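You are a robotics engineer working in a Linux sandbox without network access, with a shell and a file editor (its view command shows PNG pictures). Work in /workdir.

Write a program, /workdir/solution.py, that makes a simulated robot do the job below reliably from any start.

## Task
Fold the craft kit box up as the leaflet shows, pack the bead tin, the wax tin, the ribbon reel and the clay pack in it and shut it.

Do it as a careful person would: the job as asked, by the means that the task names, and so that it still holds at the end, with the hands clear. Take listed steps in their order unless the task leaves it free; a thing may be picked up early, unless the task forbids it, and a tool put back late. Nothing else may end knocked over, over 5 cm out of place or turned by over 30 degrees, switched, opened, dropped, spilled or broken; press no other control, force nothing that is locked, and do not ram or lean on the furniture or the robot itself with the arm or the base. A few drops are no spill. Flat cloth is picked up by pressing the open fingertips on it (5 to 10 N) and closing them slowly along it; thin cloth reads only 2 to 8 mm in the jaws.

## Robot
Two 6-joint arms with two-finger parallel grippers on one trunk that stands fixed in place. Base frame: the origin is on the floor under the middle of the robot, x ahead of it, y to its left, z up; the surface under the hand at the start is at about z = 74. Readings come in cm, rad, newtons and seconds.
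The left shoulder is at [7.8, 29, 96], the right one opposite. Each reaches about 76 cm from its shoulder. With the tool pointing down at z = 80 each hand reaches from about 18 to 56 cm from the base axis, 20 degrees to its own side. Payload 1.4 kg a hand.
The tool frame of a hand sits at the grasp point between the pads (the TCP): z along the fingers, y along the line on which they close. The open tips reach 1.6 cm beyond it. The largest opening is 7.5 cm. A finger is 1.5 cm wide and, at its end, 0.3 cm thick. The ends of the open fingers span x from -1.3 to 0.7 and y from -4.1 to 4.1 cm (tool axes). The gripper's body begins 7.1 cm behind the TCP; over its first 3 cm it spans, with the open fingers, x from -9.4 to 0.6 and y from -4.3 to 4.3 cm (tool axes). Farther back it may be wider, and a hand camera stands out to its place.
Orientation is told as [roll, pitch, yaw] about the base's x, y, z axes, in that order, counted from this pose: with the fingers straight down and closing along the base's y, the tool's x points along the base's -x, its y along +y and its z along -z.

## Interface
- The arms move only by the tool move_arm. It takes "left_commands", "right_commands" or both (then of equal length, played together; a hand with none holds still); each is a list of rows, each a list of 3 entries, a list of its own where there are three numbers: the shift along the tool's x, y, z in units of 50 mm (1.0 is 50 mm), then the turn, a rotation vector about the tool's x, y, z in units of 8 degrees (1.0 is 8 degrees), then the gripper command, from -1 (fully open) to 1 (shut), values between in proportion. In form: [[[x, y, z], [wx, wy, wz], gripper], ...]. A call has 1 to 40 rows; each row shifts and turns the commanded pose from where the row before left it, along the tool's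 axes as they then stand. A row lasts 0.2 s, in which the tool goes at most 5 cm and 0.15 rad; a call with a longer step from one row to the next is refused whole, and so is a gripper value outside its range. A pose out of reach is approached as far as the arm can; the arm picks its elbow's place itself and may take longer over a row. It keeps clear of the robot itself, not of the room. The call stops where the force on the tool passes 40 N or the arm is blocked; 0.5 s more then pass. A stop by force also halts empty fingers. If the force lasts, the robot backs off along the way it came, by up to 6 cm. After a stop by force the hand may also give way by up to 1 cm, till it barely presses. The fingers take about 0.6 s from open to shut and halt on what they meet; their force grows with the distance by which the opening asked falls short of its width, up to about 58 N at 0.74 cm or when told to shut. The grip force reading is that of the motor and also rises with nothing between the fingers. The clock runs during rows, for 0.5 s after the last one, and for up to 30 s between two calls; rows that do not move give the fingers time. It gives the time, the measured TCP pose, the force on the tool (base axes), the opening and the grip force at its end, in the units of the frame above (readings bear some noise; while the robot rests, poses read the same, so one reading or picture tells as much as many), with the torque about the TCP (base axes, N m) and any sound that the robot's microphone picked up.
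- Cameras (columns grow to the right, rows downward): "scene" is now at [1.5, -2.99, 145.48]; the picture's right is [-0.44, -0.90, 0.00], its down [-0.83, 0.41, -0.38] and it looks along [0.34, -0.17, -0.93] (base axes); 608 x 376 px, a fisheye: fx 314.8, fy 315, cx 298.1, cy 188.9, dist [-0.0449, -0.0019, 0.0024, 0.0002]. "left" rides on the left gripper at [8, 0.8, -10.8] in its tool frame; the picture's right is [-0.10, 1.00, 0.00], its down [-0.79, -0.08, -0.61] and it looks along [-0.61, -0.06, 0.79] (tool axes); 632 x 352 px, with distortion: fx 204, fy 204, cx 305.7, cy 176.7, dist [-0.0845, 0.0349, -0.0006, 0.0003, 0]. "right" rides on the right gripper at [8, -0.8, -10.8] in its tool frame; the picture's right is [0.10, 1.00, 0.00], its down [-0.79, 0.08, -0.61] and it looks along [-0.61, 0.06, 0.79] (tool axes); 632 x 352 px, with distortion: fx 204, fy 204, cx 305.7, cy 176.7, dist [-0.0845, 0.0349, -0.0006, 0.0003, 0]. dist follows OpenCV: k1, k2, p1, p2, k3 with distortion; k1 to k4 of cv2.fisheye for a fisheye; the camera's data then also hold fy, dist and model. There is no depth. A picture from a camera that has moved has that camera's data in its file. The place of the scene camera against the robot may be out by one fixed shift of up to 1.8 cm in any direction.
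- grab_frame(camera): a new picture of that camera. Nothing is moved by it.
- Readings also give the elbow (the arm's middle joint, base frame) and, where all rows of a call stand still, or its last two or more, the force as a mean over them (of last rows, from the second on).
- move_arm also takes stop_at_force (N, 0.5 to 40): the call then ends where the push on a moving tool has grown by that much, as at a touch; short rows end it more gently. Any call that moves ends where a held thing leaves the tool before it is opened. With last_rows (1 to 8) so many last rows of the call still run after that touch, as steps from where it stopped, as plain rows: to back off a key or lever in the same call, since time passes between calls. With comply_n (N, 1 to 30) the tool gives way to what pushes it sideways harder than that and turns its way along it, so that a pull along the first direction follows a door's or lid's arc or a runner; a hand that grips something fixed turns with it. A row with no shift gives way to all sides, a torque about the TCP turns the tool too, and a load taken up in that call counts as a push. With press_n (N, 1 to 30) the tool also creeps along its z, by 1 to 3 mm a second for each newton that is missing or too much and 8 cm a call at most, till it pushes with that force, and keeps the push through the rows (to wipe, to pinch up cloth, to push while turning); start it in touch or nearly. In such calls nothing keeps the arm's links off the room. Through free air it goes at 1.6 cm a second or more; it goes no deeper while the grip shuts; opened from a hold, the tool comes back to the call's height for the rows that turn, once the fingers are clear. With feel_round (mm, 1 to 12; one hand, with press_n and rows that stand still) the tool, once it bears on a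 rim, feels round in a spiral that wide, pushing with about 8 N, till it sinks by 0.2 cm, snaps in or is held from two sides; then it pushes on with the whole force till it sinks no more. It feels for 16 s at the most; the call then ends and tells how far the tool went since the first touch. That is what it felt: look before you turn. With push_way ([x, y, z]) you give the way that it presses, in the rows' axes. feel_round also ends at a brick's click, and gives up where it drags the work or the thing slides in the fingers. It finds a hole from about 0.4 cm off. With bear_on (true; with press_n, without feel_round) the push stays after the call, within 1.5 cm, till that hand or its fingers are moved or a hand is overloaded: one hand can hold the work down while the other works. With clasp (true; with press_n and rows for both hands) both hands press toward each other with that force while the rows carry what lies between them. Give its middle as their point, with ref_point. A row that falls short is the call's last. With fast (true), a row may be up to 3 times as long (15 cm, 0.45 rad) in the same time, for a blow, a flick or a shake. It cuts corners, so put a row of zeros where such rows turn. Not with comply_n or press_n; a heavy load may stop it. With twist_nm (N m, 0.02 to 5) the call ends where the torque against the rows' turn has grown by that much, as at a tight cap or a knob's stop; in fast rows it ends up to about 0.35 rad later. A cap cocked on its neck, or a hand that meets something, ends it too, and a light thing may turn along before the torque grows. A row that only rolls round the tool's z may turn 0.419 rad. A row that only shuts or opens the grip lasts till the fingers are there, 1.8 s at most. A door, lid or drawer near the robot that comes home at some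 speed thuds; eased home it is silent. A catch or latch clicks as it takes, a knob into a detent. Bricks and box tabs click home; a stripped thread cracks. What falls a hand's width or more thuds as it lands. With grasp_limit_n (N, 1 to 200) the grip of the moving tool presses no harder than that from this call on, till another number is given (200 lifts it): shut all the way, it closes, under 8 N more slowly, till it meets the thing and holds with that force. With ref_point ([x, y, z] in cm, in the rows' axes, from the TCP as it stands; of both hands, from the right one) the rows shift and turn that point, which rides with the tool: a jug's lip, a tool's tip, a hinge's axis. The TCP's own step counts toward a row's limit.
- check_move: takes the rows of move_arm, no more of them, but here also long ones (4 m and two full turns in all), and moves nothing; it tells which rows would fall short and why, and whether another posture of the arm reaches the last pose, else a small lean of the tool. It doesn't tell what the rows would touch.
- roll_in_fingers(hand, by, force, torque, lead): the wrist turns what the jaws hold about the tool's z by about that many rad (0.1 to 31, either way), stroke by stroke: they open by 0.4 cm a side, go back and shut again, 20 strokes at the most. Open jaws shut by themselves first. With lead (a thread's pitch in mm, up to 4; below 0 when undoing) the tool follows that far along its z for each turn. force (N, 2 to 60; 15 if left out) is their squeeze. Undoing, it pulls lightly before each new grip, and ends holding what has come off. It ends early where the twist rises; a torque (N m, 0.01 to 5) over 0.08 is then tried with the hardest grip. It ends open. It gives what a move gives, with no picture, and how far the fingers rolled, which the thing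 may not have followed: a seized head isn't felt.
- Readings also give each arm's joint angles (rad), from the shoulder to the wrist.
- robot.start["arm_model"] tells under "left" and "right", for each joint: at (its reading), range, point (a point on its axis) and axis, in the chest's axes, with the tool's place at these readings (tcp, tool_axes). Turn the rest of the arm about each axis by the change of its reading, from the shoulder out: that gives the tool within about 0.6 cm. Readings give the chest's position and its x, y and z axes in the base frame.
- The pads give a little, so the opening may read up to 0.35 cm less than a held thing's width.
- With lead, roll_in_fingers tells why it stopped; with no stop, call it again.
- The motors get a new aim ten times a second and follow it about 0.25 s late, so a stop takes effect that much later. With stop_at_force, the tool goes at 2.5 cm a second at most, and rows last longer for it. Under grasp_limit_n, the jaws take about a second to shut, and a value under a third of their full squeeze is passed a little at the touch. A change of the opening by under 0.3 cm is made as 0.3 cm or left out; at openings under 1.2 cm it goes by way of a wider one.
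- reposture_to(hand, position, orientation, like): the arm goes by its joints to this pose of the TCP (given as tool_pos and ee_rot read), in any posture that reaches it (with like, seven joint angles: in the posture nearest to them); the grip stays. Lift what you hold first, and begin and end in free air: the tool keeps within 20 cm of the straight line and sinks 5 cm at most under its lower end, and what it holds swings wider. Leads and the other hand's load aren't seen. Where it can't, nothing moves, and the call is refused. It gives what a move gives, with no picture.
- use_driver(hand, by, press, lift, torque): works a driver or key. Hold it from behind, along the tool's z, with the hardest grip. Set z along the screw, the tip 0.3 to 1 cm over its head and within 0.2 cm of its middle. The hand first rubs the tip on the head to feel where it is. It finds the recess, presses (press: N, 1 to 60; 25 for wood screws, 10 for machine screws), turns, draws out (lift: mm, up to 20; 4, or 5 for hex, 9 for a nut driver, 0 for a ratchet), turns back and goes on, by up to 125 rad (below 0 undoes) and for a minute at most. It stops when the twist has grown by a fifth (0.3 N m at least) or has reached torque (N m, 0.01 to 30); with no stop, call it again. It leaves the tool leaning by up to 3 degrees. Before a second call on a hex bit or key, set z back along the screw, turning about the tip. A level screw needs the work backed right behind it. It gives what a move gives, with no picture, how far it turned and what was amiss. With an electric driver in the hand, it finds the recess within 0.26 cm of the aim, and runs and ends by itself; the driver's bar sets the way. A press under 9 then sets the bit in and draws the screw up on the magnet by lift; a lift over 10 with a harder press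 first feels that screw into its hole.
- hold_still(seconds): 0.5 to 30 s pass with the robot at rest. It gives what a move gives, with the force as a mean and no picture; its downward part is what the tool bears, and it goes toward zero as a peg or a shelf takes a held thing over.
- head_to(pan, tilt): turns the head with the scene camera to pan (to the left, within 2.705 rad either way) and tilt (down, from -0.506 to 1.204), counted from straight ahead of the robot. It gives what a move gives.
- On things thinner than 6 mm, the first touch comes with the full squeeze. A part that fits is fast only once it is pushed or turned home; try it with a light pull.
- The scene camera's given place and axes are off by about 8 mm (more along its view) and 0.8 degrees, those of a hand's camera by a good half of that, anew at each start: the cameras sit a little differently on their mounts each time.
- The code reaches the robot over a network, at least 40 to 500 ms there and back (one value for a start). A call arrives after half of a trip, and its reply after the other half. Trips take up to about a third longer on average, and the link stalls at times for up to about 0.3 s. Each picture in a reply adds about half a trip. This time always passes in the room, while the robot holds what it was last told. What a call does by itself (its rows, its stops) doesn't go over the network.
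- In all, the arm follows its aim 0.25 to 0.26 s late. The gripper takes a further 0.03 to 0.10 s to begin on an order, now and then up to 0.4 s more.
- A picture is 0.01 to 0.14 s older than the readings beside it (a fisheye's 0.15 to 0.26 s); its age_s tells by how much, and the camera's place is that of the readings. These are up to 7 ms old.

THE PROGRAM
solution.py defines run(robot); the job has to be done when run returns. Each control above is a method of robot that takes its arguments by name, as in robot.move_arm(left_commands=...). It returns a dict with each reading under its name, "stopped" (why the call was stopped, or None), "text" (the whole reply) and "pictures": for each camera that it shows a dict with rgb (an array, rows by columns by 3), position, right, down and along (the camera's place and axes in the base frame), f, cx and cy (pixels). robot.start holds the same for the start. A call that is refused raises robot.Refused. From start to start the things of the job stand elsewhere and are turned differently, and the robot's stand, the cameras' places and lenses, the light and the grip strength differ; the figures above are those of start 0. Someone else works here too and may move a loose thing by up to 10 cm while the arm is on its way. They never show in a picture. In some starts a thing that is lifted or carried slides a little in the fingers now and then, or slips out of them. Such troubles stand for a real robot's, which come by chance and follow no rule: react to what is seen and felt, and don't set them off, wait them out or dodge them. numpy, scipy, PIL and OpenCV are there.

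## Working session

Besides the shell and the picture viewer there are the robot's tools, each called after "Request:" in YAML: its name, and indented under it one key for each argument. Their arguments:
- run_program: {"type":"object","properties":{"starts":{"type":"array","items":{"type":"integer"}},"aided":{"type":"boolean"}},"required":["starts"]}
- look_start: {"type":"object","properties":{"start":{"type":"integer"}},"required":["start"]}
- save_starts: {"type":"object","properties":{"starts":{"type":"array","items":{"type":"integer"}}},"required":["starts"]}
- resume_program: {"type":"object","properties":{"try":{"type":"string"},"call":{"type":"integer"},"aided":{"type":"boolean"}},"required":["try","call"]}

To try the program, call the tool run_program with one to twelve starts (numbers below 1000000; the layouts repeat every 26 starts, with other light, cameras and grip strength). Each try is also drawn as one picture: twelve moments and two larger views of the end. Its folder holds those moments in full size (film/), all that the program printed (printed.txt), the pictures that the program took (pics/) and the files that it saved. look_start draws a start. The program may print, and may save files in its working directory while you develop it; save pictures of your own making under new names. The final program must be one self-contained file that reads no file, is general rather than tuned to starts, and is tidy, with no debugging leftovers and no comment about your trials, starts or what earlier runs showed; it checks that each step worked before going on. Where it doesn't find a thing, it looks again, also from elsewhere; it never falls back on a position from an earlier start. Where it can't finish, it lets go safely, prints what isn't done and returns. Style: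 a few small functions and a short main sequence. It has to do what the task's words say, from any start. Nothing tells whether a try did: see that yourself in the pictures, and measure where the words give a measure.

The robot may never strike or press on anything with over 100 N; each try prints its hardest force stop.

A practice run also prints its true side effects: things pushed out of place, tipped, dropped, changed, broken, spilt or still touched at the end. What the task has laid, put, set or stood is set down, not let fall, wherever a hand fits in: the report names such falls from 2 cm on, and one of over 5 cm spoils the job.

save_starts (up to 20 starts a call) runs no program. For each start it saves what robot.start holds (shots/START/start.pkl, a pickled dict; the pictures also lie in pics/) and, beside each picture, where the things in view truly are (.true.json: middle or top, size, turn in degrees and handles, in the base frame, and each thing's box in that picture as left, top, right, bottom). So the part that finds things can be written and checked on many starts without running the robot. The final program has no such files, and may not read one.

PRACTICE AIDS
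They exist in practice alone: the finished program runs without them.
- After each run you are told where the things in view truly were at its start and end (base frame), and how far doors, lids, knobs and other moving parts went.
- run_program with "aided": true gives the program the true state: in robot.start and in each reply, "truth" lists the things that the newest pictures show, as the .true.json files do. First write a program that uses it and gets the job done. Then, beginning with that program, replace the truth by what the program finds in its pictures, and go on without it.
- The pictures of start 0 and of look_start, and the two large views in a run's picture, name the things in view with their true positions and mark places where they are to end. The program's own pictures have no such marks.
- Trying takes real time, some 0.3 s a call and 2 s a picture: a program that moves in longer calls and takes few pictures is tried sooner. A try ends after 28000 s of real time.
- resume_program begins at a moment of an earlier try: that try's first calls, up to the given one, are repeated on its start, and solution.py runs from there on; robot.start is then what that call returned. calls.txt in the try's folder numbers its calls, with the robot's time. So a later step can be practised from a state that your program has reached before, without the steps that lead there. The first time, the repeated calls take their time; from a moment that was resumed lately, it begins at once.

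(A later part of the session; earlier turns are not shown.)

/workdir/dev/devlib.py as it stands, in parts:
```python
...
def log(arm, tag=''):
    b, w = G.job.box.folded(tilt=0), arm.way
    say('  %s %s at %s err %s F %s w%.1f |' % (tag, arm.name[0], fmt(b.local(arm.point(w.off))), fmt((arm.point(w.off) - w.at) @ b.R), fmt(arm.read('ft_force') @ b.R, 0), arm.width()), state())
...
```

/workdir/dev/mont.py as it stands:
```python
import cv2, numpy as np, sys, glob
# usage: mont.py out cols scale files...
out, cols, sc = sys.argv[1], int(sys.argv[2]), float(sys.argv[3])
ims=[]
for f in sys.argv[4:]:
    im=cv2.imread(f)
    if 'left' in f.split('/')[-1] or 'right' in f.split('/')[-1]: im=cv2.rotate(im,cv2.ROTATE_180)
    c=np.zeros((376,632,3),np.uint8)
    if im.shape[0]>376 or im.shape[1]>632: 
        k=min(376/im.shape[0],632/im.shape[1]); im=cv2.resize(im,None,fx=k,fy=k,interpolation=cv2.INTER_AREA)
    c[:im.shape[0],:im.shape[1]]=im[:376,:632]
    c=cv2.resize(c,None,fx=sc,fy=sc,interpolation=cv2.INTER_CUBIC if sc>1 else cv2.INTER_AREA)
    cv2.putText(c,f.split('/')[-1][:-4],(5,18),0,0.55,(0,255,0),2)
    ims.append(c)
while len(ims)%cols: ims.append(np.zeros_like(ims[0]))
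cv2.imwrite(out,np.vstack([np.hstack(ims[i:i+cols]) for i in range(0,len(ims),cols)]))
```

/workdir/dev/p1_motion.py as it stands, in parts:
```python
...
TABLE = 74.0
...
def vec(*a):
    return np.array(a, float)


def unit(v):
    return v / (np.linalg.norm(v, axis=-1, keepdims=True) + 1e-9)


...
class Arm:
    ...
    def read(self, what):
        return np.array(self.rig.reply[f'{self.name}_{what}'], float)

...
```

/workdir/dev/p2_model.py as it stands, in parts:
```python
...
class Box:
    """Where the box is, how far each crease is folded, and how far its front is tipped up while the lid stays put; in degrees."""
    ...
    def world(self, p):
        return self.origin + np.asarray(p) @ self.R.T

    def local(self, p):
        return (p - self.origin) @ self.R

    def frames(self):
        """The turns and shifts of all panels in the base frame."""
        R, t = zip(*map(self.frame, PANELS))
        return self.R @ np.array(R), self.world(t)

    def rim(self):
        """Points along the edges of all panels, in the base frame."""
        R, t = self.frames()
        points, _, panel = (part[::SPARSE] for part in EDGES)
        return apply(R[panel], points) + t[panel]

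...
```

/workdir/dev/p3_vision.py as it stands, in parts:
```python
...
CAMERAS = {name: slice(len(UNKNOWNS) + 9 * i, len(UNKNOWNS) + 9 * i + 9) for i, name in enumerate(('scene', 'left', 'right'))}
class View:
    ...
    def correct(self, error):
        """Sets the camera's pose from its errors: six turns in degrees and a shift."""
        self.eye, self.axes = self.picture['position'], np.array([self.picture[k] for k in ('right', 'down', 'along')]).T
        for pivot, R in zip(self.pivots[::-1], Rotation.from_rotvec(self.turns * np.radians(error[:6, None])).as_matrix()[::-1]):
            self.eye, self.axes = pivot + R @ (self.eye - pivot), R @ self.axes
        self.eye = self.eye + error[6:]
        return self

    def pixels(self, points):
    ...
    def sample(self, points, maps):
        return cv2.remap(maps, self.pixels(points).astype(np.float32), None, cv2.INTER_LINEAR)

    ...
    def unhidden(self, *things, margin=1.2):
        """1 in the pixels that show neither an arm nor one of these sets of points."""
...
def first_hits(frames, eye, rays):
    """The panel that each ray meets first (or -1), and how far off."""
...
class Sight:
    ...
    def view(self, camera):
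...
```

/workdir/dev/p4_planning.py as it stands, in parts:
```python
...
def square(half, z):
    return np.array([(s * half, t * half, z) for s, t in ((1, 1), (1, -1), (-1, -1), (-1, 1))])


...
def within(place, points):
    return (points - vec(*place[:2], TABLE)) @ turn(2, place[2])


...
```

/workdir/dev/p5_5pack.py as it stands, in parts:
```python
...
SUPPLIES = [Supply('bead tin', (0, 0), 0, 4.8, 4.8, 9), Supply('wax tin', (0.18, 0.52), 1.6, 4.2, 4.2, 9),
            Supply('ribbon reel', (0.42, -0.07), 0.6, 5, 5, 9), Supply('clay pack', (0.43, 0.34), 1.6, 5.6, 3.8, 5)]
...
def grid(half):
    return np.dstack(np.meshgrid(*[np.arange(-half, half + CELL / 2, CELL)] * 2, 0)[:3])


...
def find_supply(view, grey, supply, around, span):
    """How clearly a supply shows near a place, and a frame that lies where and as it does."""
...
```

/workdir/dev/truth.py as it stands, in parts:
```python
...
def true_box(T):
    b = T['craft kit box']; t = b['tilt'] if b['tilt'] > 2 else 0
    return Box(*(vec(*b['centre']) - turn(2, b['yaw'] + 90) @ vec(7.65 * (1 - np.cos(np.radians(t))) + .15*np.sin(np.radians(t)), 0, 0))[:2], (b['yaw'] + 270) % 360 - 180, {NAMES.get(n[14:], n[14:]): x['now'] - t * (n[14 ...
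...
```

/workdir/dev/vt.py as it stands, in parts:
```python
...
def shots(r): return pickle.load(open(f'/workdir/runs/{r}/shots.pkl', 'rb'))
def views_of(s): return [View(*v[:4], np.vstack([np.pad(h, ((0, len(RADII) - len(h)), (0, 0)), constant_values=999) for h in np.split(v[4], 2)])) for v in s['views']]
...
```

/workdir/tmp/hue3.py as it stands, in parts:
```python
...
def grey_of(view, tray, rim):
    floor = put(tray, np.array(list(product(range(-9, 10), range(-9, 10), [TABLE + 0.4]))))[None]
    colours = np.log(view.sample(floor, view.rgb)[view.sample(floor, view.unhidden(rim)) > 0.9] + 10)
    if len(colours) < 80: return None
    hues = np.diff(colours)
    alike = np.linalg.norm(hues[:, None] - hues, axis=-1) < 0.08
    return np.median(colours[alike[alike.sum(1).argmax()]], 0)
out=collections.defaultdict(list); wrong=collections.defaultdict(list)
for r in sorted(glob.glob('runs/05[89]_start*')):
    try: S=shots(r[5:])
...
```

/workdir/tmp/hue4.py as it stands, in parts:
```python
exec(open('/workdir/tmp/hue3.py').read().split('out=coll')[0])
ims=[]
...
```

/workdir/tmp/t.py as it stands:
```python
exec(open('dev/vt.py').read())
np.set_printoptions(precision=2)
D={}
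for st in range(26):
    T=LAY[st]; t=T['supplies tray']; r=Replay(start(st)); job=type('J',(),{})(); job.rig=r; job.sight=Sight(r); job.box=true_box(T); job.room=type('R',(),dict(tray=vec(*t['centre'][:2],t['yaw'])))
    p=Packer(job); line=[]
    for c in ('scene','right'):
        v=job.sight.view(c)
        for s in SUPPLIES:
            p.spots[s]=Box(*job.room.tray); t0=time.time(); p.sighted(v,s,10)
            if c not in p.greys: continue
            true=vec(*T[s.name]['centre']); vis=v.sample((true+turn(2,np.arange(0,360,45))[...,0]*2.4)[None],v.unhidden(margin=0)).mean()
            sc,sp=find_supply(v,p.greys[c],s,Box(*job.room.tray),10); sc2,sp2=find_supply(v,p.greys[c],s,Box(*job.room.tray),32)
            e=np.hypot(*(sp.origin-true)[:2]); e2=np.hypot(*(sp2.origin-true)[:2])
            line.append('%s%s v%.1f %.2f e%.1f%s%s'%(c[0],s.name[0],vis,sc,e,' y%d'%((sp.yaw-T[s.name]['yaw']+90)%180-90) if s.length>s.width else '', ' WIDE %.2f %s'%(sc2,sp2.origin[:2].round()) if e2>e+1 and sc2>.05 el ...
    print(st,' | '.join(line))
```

View /workdir/tmp/a.png

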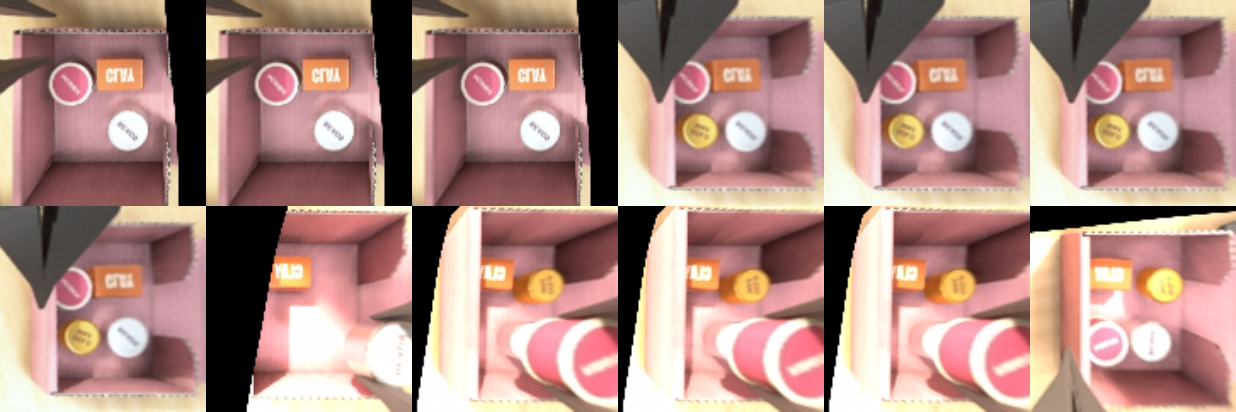

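```bash
cd /workdir; cat > tmp/hue5.py <<'E'
exec(open('/workdir/tmp/hue3.py').read().split('out=coll')[0])
cases=[]
sup=SUPPLIES[2]
for r in sorted(glob.glob('runs/05[89]_start*')):
    try: S=shots(r[5:])
    except Exception: continue
    greys={}
    for i,s in enumerate(S):
        t=s['T'].get(sup.name)
        if 'seek' in s:
            v=views_of(dict(views=[s['view']]))[0].correct(s['errors'][CAMERAS[s['view'][0]]])
            g=grey_of(v,s['tray'],Box(*s['box']).rim())
            if g is None: continue
            greys[v.camera]=g; px=v.pixels(vec(*t['centre']))
            if t['when']<s['seek']-1: continue
            if v.camera=='scene':
                for o in SUPPLIES:
                    if o is not sup and np.hypot(*(vec(*s['T'][o.name]['centre'])-t['centre'])[:2])>8: cases.append(('wrong',v,g,vec(*s['T'][o.name]['centre']),r,i))
            if np.abs(within(s['tray'],vec(*t['centre']))[:2]).max()<10 and (40<px[0]<590 and 30<px[1]<330) and (v.camera=='scene' or np.linalg.norm(v.eye-t['centre'])<30): cases.append(('tray'+v.camera[0].replace('l','r'),v,g,vec(*t['centre']),r,i))
            continue
        if not greys or not s['ok']: continue
        b=Box(*s['box']); tb=true_box(s['T'])
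        if b.angles['lid']>20: continue
        for v in views_of(s):
            v.correct(s['errors'][CAMERAS[v.camera]]); p=tb.local(vec(*t['centre'])); g=greys.get(v.camera,greys['scene'])
            if np.abs(p[:2]).max()>7:
                if v.camera=='scene' or i%2: cases.append(('wrongbox',v,g,b.origin,r,i))
                continue
            if p[2]>1.5: continue
            w=b.world(p); top=w+0.9*Z+square(1,0); hit,d=first_hits(b.frames(),v.eye,unit(top-v.eye))
            if (d<np.linalg.norm(top-v.eye,axis=1)).any() or not v.sample(top[None],v.unhidden(margin=0)).all(): continue
            cases.append(('box'+v.camera[0].replace('l','r'),v,g,w,r,i))
for hue,size,flank in (((0.42,-0.07),5,0.6),((0.6,-0.18),4.4,0),((0.68,-0.2),4.4,0),((0.74,-0.22),4.2,0),((0.68,-0.26),4.4,0)):
    x=sup._replace(hue=hue,length=size,width=size,flank=flank); out=collections.defaultdict(list)
    for k,v,g,w,r,i in cases:
        sc,spot=find_supply(v,g,x,Box(w[0],w[1],0),10 if k=='wrongbox' else 3); out[k].append((sc,np.hypot(spot.x-w[0],spot.y-w[1])))
    print(hue,' | '.join('%s n%d %s e%.1f'%(k,len(a),np.percentile(np.array(a)[:,0],[0,15,50,100]).round(2),np.percentile(np.array(a)[:,1],80)) for k,a in sorted(out.items())))
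E
python3 tmp/hue5.py
```

```text
(0.42, -0.07) boxr n45 [0.  0.  0.  0.1] e3.0 | boxs n6 [0.  0.  0.  0.1] e3.0 | trayr n43 [0.1 0.2 0.2 0.2] e1.5 | trays n32 [0.2 0.2 0.2 0.2] e0.8 | wrong n104 [0.  0.  0.  0.1] e3.0 | wrongbox n58 [0.  0.  0.1 0.2] e9.9
(0.6, -0.18) boxr n45 [0.  0.1 0.1 0.2] e0.7 | boxs n6 [0.1 0.1 0.1 0.2] e0.3 | trayr n43 [0.1 0.1 0.2 0.2] e1.5 | trays n32 [0.1 0.1 0.2 0.2] e0.9 | wrong n104 [0. 0. 0. 0.] e9.9 | wrongbox n58 [0.  0.1 0.1 0.1] e9.9
(0.68, -0.2) boxr n45 [0.  0.1 0.2 0.2] e0.6 | boxs n6 [0.1 0.1 0.1 0.1] e0.7 | trayr n43 [0.1 0.1 0.2 0.2] e1.5 | trays n32 [0.1 0.1 0.1 0.1] e0.9 | wrong n104 [0. 0. 0. 0.] e9.9 | wrongbox n58 [0.  0.  0.  0.1] e9.9
(0.74, -0.22) boxr n45 [0.  0.1 0.1 0.2] e0.6 | boxs n6 [0.1 0.1 0.1 0.1] e0.7 | trayr n43 [0.  0.1 0.2 0.2] e1.4 | trays n32 [0.1 0.1 0.1 0.1] e0.8 | wrong n104 [0. 0. 0. 0.] e9.9 | wrongbox n58 [0.  0.  0.  0.1] e9.9
(0.68, -0.26) boxr n45 [0.  0.1 0.1 0.2] e0.6 | boxs n6 [0.1 0.1 0.1 0.1] e0.7 | trayr n43 [0.1 0.1 0.2 0.2] e1.5 | trays n32 [0.1 0.1 0.1 0.1] e1.0 | wrong n104 [0. 0. 0. 0.] e9.9 | wrongbox n58 [0.  0.  0.  0.1] e9.8
```

```bash
cd /workdir; python3 - <<'E'
s=open('tmp/hue5.py').read()
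s=s[:s.index('for hue,size')]+'''
np.set_printoptions(precision=2)
def find2(view, grey, supply, around, span, gate):
    points = grid(span + 4) + vec(around.x, around.y, TABLE + 2.2)
    red, green, blue = np.moveaxis(np.log(view.sample(points, cv2.GaussianBlur(view.rgb, (0, 0), 0.7)) + 10) - grey, -1, 0)
    like = np.clip(0.33 - np.hypot(red - green - supply.hue[0], green - blue - supply.hue[1]), 0, 0.22).astype(np.float32)
    for operation, size in ((cv2.MORPH_CLOSE, 9), (cv2.MORPH_TOPHAT, 37))[:1+(gate<=0)]:
        like = cv2.morphologyEx(like, operation, cv2.getStructuringElement(cv2.MORPH_ELLIPSE, (size, size)))
    like *= view.sample(points, view.unhidden(margin=-0.3))
    r = np.linalg.norm(grid(6), axis=-1); m = lambda a, b: ((r > a) & (r < b)) / np.sum((r > a) & (r < b))
    f = lambda im, k: cv2.filter2D(im.astype(np.float32), -1, k.astype(np.float32))
    ring = np.minimum(f(green, m(2.1, 2.5) - m(0.9, 1.8)), f(green, m(2.1, 2.5) - m(2.8, 3.4)))
    scores = f(like, m(-1, 1.9)) * np.clip(ring / gate, 0, 1) if gate > 0 else f(like, m(-1, 2.0) - m(2.2, 3.0)) * np.clip(ring / -gate, 0, 1)
    scores = scores * (np.linalg.norm(grid(span + 4), axis=-1) < span)
    cell = np.unravel_index(scores.argmax(), scores.shape)
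    return scores.max(), Box(*points[tuple(cell)][:2], 0)
for hue,gate in (((0.6,-0.18),0),((0.64,-0.2),0),((0.55,-0.15),0.2),((0.55,-0.15),0.3),((0.6,-0.18),-0.1),((0.6,-0.18),-0.2)):
    x=sup._replace(hue=hue,length=4.4,width=4.4,flank=0); out=collections.defaultdict(list)
    for k,v,g,w,r,i in cases:
        a=(v,g,x,Box(w[0],w[1],0),10 if k=='wrongbox' else 3)
        sc,spot=find2(*a,gate) if gate else find_supply(*a); out[k].append((sc,np.hypot(spot.x-w[0],spot.y-w[1])))
    print(hue,gate,' | '.join('%s %s%s'%(k,np.percentile(np.array(a)[:,0],[50,90,100] if 'wr' in k else [0,15,50]).round(2),'' if 'wr' in k else ' e%.1f'%np.percentile(np.array(a)[:,1],80)) for k,a in sorted(out.items())))
'''
open('tmp/hue6.py','w').write(s)
E
python3 tmp/hue6.py
```

```text
(0.6, -0.18) 0 boxr [0.03 0.09 0.15] e0.7 | boxs [0.14 0.14 0.15] e0.3 | trayr [0.1  0.15 0.16] e1.5 | trays [0.15 0.15 0.16] e0.9 | wrong [0.   0.   0.02] | wrongbox [0.07 0.11 0.12]
(0.64, -0.2) 0 boxr [0.02 0.08 0.16] e0.6 | boxs [0.12 0.13 0.14] e0.6 | trayr [0.08 0.15 0.16] e1.5 | trays [0.13 0.14 0.15] e0.9 | wrong [0.   0.   0.01] | wrongbox [0.06 0.09 0.11]
(0.55, -0.15) 0.2 boxr [0.03 0.06 0.22] e0.4 | boxs [0.19 0.2  0.2 ] e0.4 | trayr [0.15 0.22 0.22] e1.4 | trays [0.2  0.2  0.21] e0.9 | wrong [0.   0.   0.02] | wrongbox [0.07 0.18 0.19]
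(0.55, -0.15) 0.3 boxr [0.02 0.05 0.22] e0.4 | boxs [0.16 0.17 0.2 ] e0.4 | trayr [0.15 0.22 0.22] e1.4 | trays [0.19 0.2  0.2 ] e0.9 | wrong [0.   0.   0.01] | wrongbox [0.05 0.14 0.18]
(0.6, -0.18) -0.1 boxr [0.01 0.04 0.15] e0.5 | boxs [0.15 0.16 0.17] e0.3 | trayr [0.11 0.16 0.17] e1.6 | trays [0.16 0.17 0.18] e0.8 | wrong [0. 0. 0.] | wrongbox [0.03 0.09 0.11]
(0.6, -0.18) -0.2 boxr [0.   0.04 0.15] e0.4 | boxs [0.15 0.16 0.17] e0.3 | trayr [0.08 0.16 0.17] e1.6 | trays [0.16 0.17 0.18] e0.8 | wrong [0. 0. 0.] | wrongbox [0.01 0.08 0.1 ]
```

```bash
cd /workdir; cat > tmp/t.py <<'E'
exec(open('/workdir/dev/vt.py').read())
np.set_printoptions(precision=1,suppress=True)
for i,s in enumerate(shots('059_start23')):
    T=s['T']
    if T['clay pack']['when']>520 and T['clay pack']['when']<580:
        b=true_box(T); print(i,s.get('seek',''),*['%s@%d %s'%(x.name[:4],T[x.name]['when'],b.local(vec(*T[x.name]['centre']))) for x in SUPPLIES])
print()
for r in sorted(glob.glob('runs/05[89]_start*')):
    try: s=shots(r[5:])[-1]
    except Exception: continue
    if 'box' in s and 'views' in s and s['box'][3]['lid']>60:
        a=s['box'][3]; t=true_box(s['T']).angles; print(r[5:], ''.join(v[0][0] for v in s['views']), 'seen %.1f+%.1f=%.1f true %.1f+%.1f=%.1f'%(a['back'],a['lid'],a['back']+a['lid'],t['back'],t['lid'],t['back']+t['lid']), 'tk %d lw %d rw %d'%(t['tuck'],t['left wing'],t['right wing']))
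E
python3 tmp/t.py
```

```text
111  bead@523 [  6.3 -24.7   1.3] wax @523 [ 12.2 -32.3   1.3] ribb@523 [ 13.6 -18.4   1.3] clay@523 [-0.4  3.5  8.5]
112 530 bead@529 [  4.9 -24.7   1.3] wax @529 [ 10.8 -32.2   1.3] ribb@529 [ 12.2 -18.4   1.3] clay@529 [-1.9  4.   1.2]
113  bead@534 [ 0.4 -2.1  9.6] wax @534 [ 10.8 -32.2   1.3] ribb@534 [ 12.2 -18.4   1.3] clay@534 [-1.9  4.   1.2]
114  bead@535 [ 0.3 -2.1  9.6] wax @535 [ 10.8 -32.2   1.3] ribb@535 [ 12.2 -18.4   1.3] clay@535 [-1.9  4.   1.2]
115 541 bead@540 [ 1.5 -2.9  1.2] wax @540 [ 10.7 -32.3   1.3] ribb@540 [ 12.1 -18.5   1.3] clay@540 [-1.9  3.9  1.2]
116 548 bead@547 [ 1.5 -2.9  1.2] wax @547 [-4.4 -2.9  1.2] ribb@547 [ 12.1 -18.5   1.3] clay@547 [-1.9  3.9  1.2]
117 550 bead@549 [ 1.5 -2.9  1.2] wax @549 [-4.4 -2.9  1.2] ribb@549 [ 12.1 -18.5   1.3] clay@549 [-1.9  3.9  1.2]
118  bead@554 [ 1.5 -2.8  1.2] wax @554 [-2.2 -3.   8.2] ribb@554 [ 12.3 -18.7   1.3] clay@554 [-1.8  4.   1.2]
119 561 bead@560 [ 1.5 -2.8  1.2] wax @560 [-3.3 -2.6  1.2] ribb@560 [ 12.3 -18.6   1.3] clay@560 [-1.9  4.   1.2]
120  bead@565 [ 1.5 -2.8  1.2] wax @565 [-3.3 -2.6  1.2] ribb@565 [-4.1  4.8  9.3] clay@565 [-1.9  4.   1.2]
121  bead@570 [ 1.4 -2.9  1.2] wax @570 [-3.3 -2.6  1.2] ribb@570 [-4.2  4.7  8.6] clay@570 [-1.9  4.1  1.2]
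122  bead@577 [ 1.5 -2.8  1.2] wax @577 [-3.2 -2.5  1.2] ribb@577 [-4.2  5.3  3. ] clay@577 [-1.2  5.6  1.2]

058_start0 s seen 87.1+91.1=178.2 true 87.4+93.2=180.6 tk 86 lw 89 rw 94
058_start12 s seen 88.3+88.2=176.5 true 87.0+88.1=175.1 tk 90 lw 91 rw 92
058_start2 s seen 88.0+91.2=179.2 true 87.5+94.3=181.8 tk 85 lw 93 rw 93
058_start3 s seen 87.4+89.2=176.6 true 87.5+88.0=175.5 tk 90 lw 90 rw 96
058_start5 s seen 88.8+90.9=179.7 true 87.4+93.8=181.2 tk 85 lw 92 rw 94
058_start8 rls seen 84.1+61.8=145.9 true 66.3+60.0=126.3 tk 10 lw 87 rw 87
059_start1 s seen 91.3+85.7=176.9 true 86.9+86.8=173.7 tk 90 lw 94 rw 93
059_start10 s seen 87.0+89.9=176.9 true 87.5+94.4=181.9 tk 85 lw 95 rw 94
059_start12 s seen 87.6+93.3=180.9 true 87.5+94.0=181.5 tk 85 lw 90 rw 92
059_start13 s seen 86.4+91.5=178.0 true 87.5+94.1=181.6 tk 85 lw 88 rw 94
059_start23 s seen 88.0+91.2=179.2 true 88.0+91.1=179.1 tk 88 lw -19 rw 97
059_start4 s seen 86.9+90.3=177.2 true 87.5+94.8=182.3 tk 83 lw 87 rw 94
059_start6 s seen 88.4+91.9=180.3 true 87.4+92.7=180.1 tk 86 lw 91 rw 97
059_start7 s seen 86.9+91.9=178.8 true 87.4+93.7=181.1 tk 86 lw 87 rw 94
059_start8 s seen 87.3+90.7=178.0 true 87.4+92.9=180.3 tk 86 lw 93 rw 97
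```

```bash
cd /workdir; awk '$1>=511 && $1<=539' runs/059_start23/moves.txt | cut -c1-170; python3 dev/mont.py tmp/m.png 2 1 runs/059_start23/look111l.jpg runs/059_start23/look113r.jpg
```

```text
511 l rows 18 t1235.7 at 37.2,30.8,82.3 miss -0.1,0.1,-0.1 lead -0.3,-0.2,-0.8 1 deg want 0,0,0 F -1,-0,1 w4.0/4.0 g0 [29.8 33.5 y-92] 
513 l rows 10 t1239.7 at 37.3,30.9,76.2 miss -0.1,-0.1,-0.2 lead 0.3,0.2,-0.4 0 deg want 0,0,0 F -1,0,1 w0.2/0.0 g57 [29.7 33.6 y-92 t5] B20
514 l rows 17 t1243.9 at 39.5,19.4,76.3 miss 0.3,0.0,-0.1 lead -0.3,-0.4,-0.2 2 deg want 0,0,0 F -0,-2,-0 w0.2/0.0 g56 [35.2 12.9 y-23 t4] 
515 l rows 9 t1246.6 at 39.4,19.8,82.3 miss -0.0,-0.2,-0.1 lead 0.4,0.1,1.2 2 deg want 0,0,0 F -0,0,-0 w3.0/3.0 g0 [35.4 12.8 y-22] B25
518 l rows 16 t1251.8 at 41.2,-15.6,86.7 miss -0.2,-0.3,0.4 lead 0.3,-0.4,-0.7 1 deg want 0,0,0 F -2,2,-0 w7.5/7.5 g0 [35.4 12.8 y-22] 
520 l rows 11 t1255.2 at 42.9,-19.4,75.0 miss -0.3,0.7,0.6 lead -0.6,-0.1,-2.8 2 deg want 0,0,-2 F -4,6,7 w7.5/7.5 g0 [35.4 12.8 y-22] 
521 l rows 5 t1259.6 at 43.2,-20.1,75.1 miss 0.0,0.0,0.6 lead -0.9,0.5,-2.9 3 deg want 0,0,-2 F -1,4,4 w3.9/0.0 g7 [35.4 12.8 y-22] 
522 l rows 4 t1261.2 at 42.3,-18.6,77.2 miss -0.4,0.3,-1.3 lead -0.1,-0.0,1.7 1 deg want 0,0,0 F 1,-3,-1 w3.9/0.0 g6 [35.4 12.8 y-22] 
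523 l rows 21 t1266.2 at 37.8,14.9,81.7 miss -1.0,0.5,-0.7 lead 0.5,0.0,-0.2 1 deg want 0,0,0 F 0,-0,1 w3.8/0.0 g5 [35.4 12.8 y-22] 
525 l rows 7 t1269.0 at 37.8,15.0,74.6 miss -1.0,0.5,0.1 lead -1.0,0.6,-2.0 3 deg want 0,0,-3 F -7,2,17 w3.8/0.0 g4 [36.5 12.3 y-22] 
526 l rows 3 t1270.3 at 38.2,14.8,74.7 miss -0.5,0.3,0.3 lead -0.6,0.4,-1.5 2 deg want 0,0,-1 F -5,2,10 w4.6/4.6 g0 [36.7 12.2 y-22] 
527 l rows 6 t1272.3 at 39.3,14.4,82.9 miss 0.6,-0.2,0.5 lead -0.0,0.1,0.5 0 deg want 0,0,0 F 0,1,-1 w4.6/4.6 g0 [36.7 12.2 y-22] 
528 l rows 16 t1278.2 at 28.8,28.0,98.1 miss -0.2,0.0,0.1 lead 0.1,-0.0,0.8 1 deg want 0,0,0 F 1,-0,-0 w4.6/4.6 g0 [36.7 12.2 y-22] 
529 r rows 15 t1282.0 at 30.4,-12.9,83.2 miss -0.6,-0.1,-0.3 lead 0.1,0.0,-0.7 0 deg want 0,0,0 F -0,0,1 w7.5/7.5 g0 [36.7 12.2 y-22] 
531 r rows 8 t1284.9 at 29.5,-13.9,74.2 miss -1.1,-0.2,-0.3 lead 0.1,-0.4,-0.8 1 deg want 0,0,-2 F -0,-0,4 w7.5/7.5 g0 [36.7 12.2 y-22] 
532 r rows 5 t1288.7 at 29.9,-13.8,74.2 miss -0.7,-0.1,-0.4 lead -0.3,-0.5,-0.8 1 deg want 0,0,-2 F -1,-1,6 w4.6/0.0 g7 [36.7 12.2 y-22] 
533 r rows 4 t1290.2 at 30.6,-13.4,78.7 miss 0.2,0.6,0.2 lead 0.3,-0.2,0.7 1 deg want 0,0,0 F -1,0,-1 w4.6/0.0 g6 [36.7 12.2 y-22] 
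534 r rows 16 t1294.2 at 36.0,8.7,82.7 miss -0.2,0.5,0.2 lead -0.2,-0.4,-1.5 2 deg want 0,0,0 F 0,-0,1 w4.6/0.0 g6 [36.7 12.2 y-22] 
537 r rows 7 t1298.0 at 36.7,7.2,74.4 miss -1.0,-0.2,-0.1 lead 0.3,-0.8,-2.3 1 deg want 0,0,-3 F -1,-1,6 w4.6/0.0 g6 [36.7 12.2 y-22] 
538 r rows 3 t1299.3 at 36.5,7.0,74.4 miss -1.3,-0.4,-0.1 lead 0.8,-0.3,-1.6 1 deg want 0,0,-1 F -2,-1,5 w5.6/5.6 g0 [36.8 12.2 y-22] 
539 r rows 6 t1301.4 at 37.4,7.9,82.3 miss -0.3,0.5,-0.2 lead 0.6,-0.3,1.6 2 deg want 0,0,0 F 0,1,-0 w5.6/5.6 g0 [36.8 12.3 y-22] 
```

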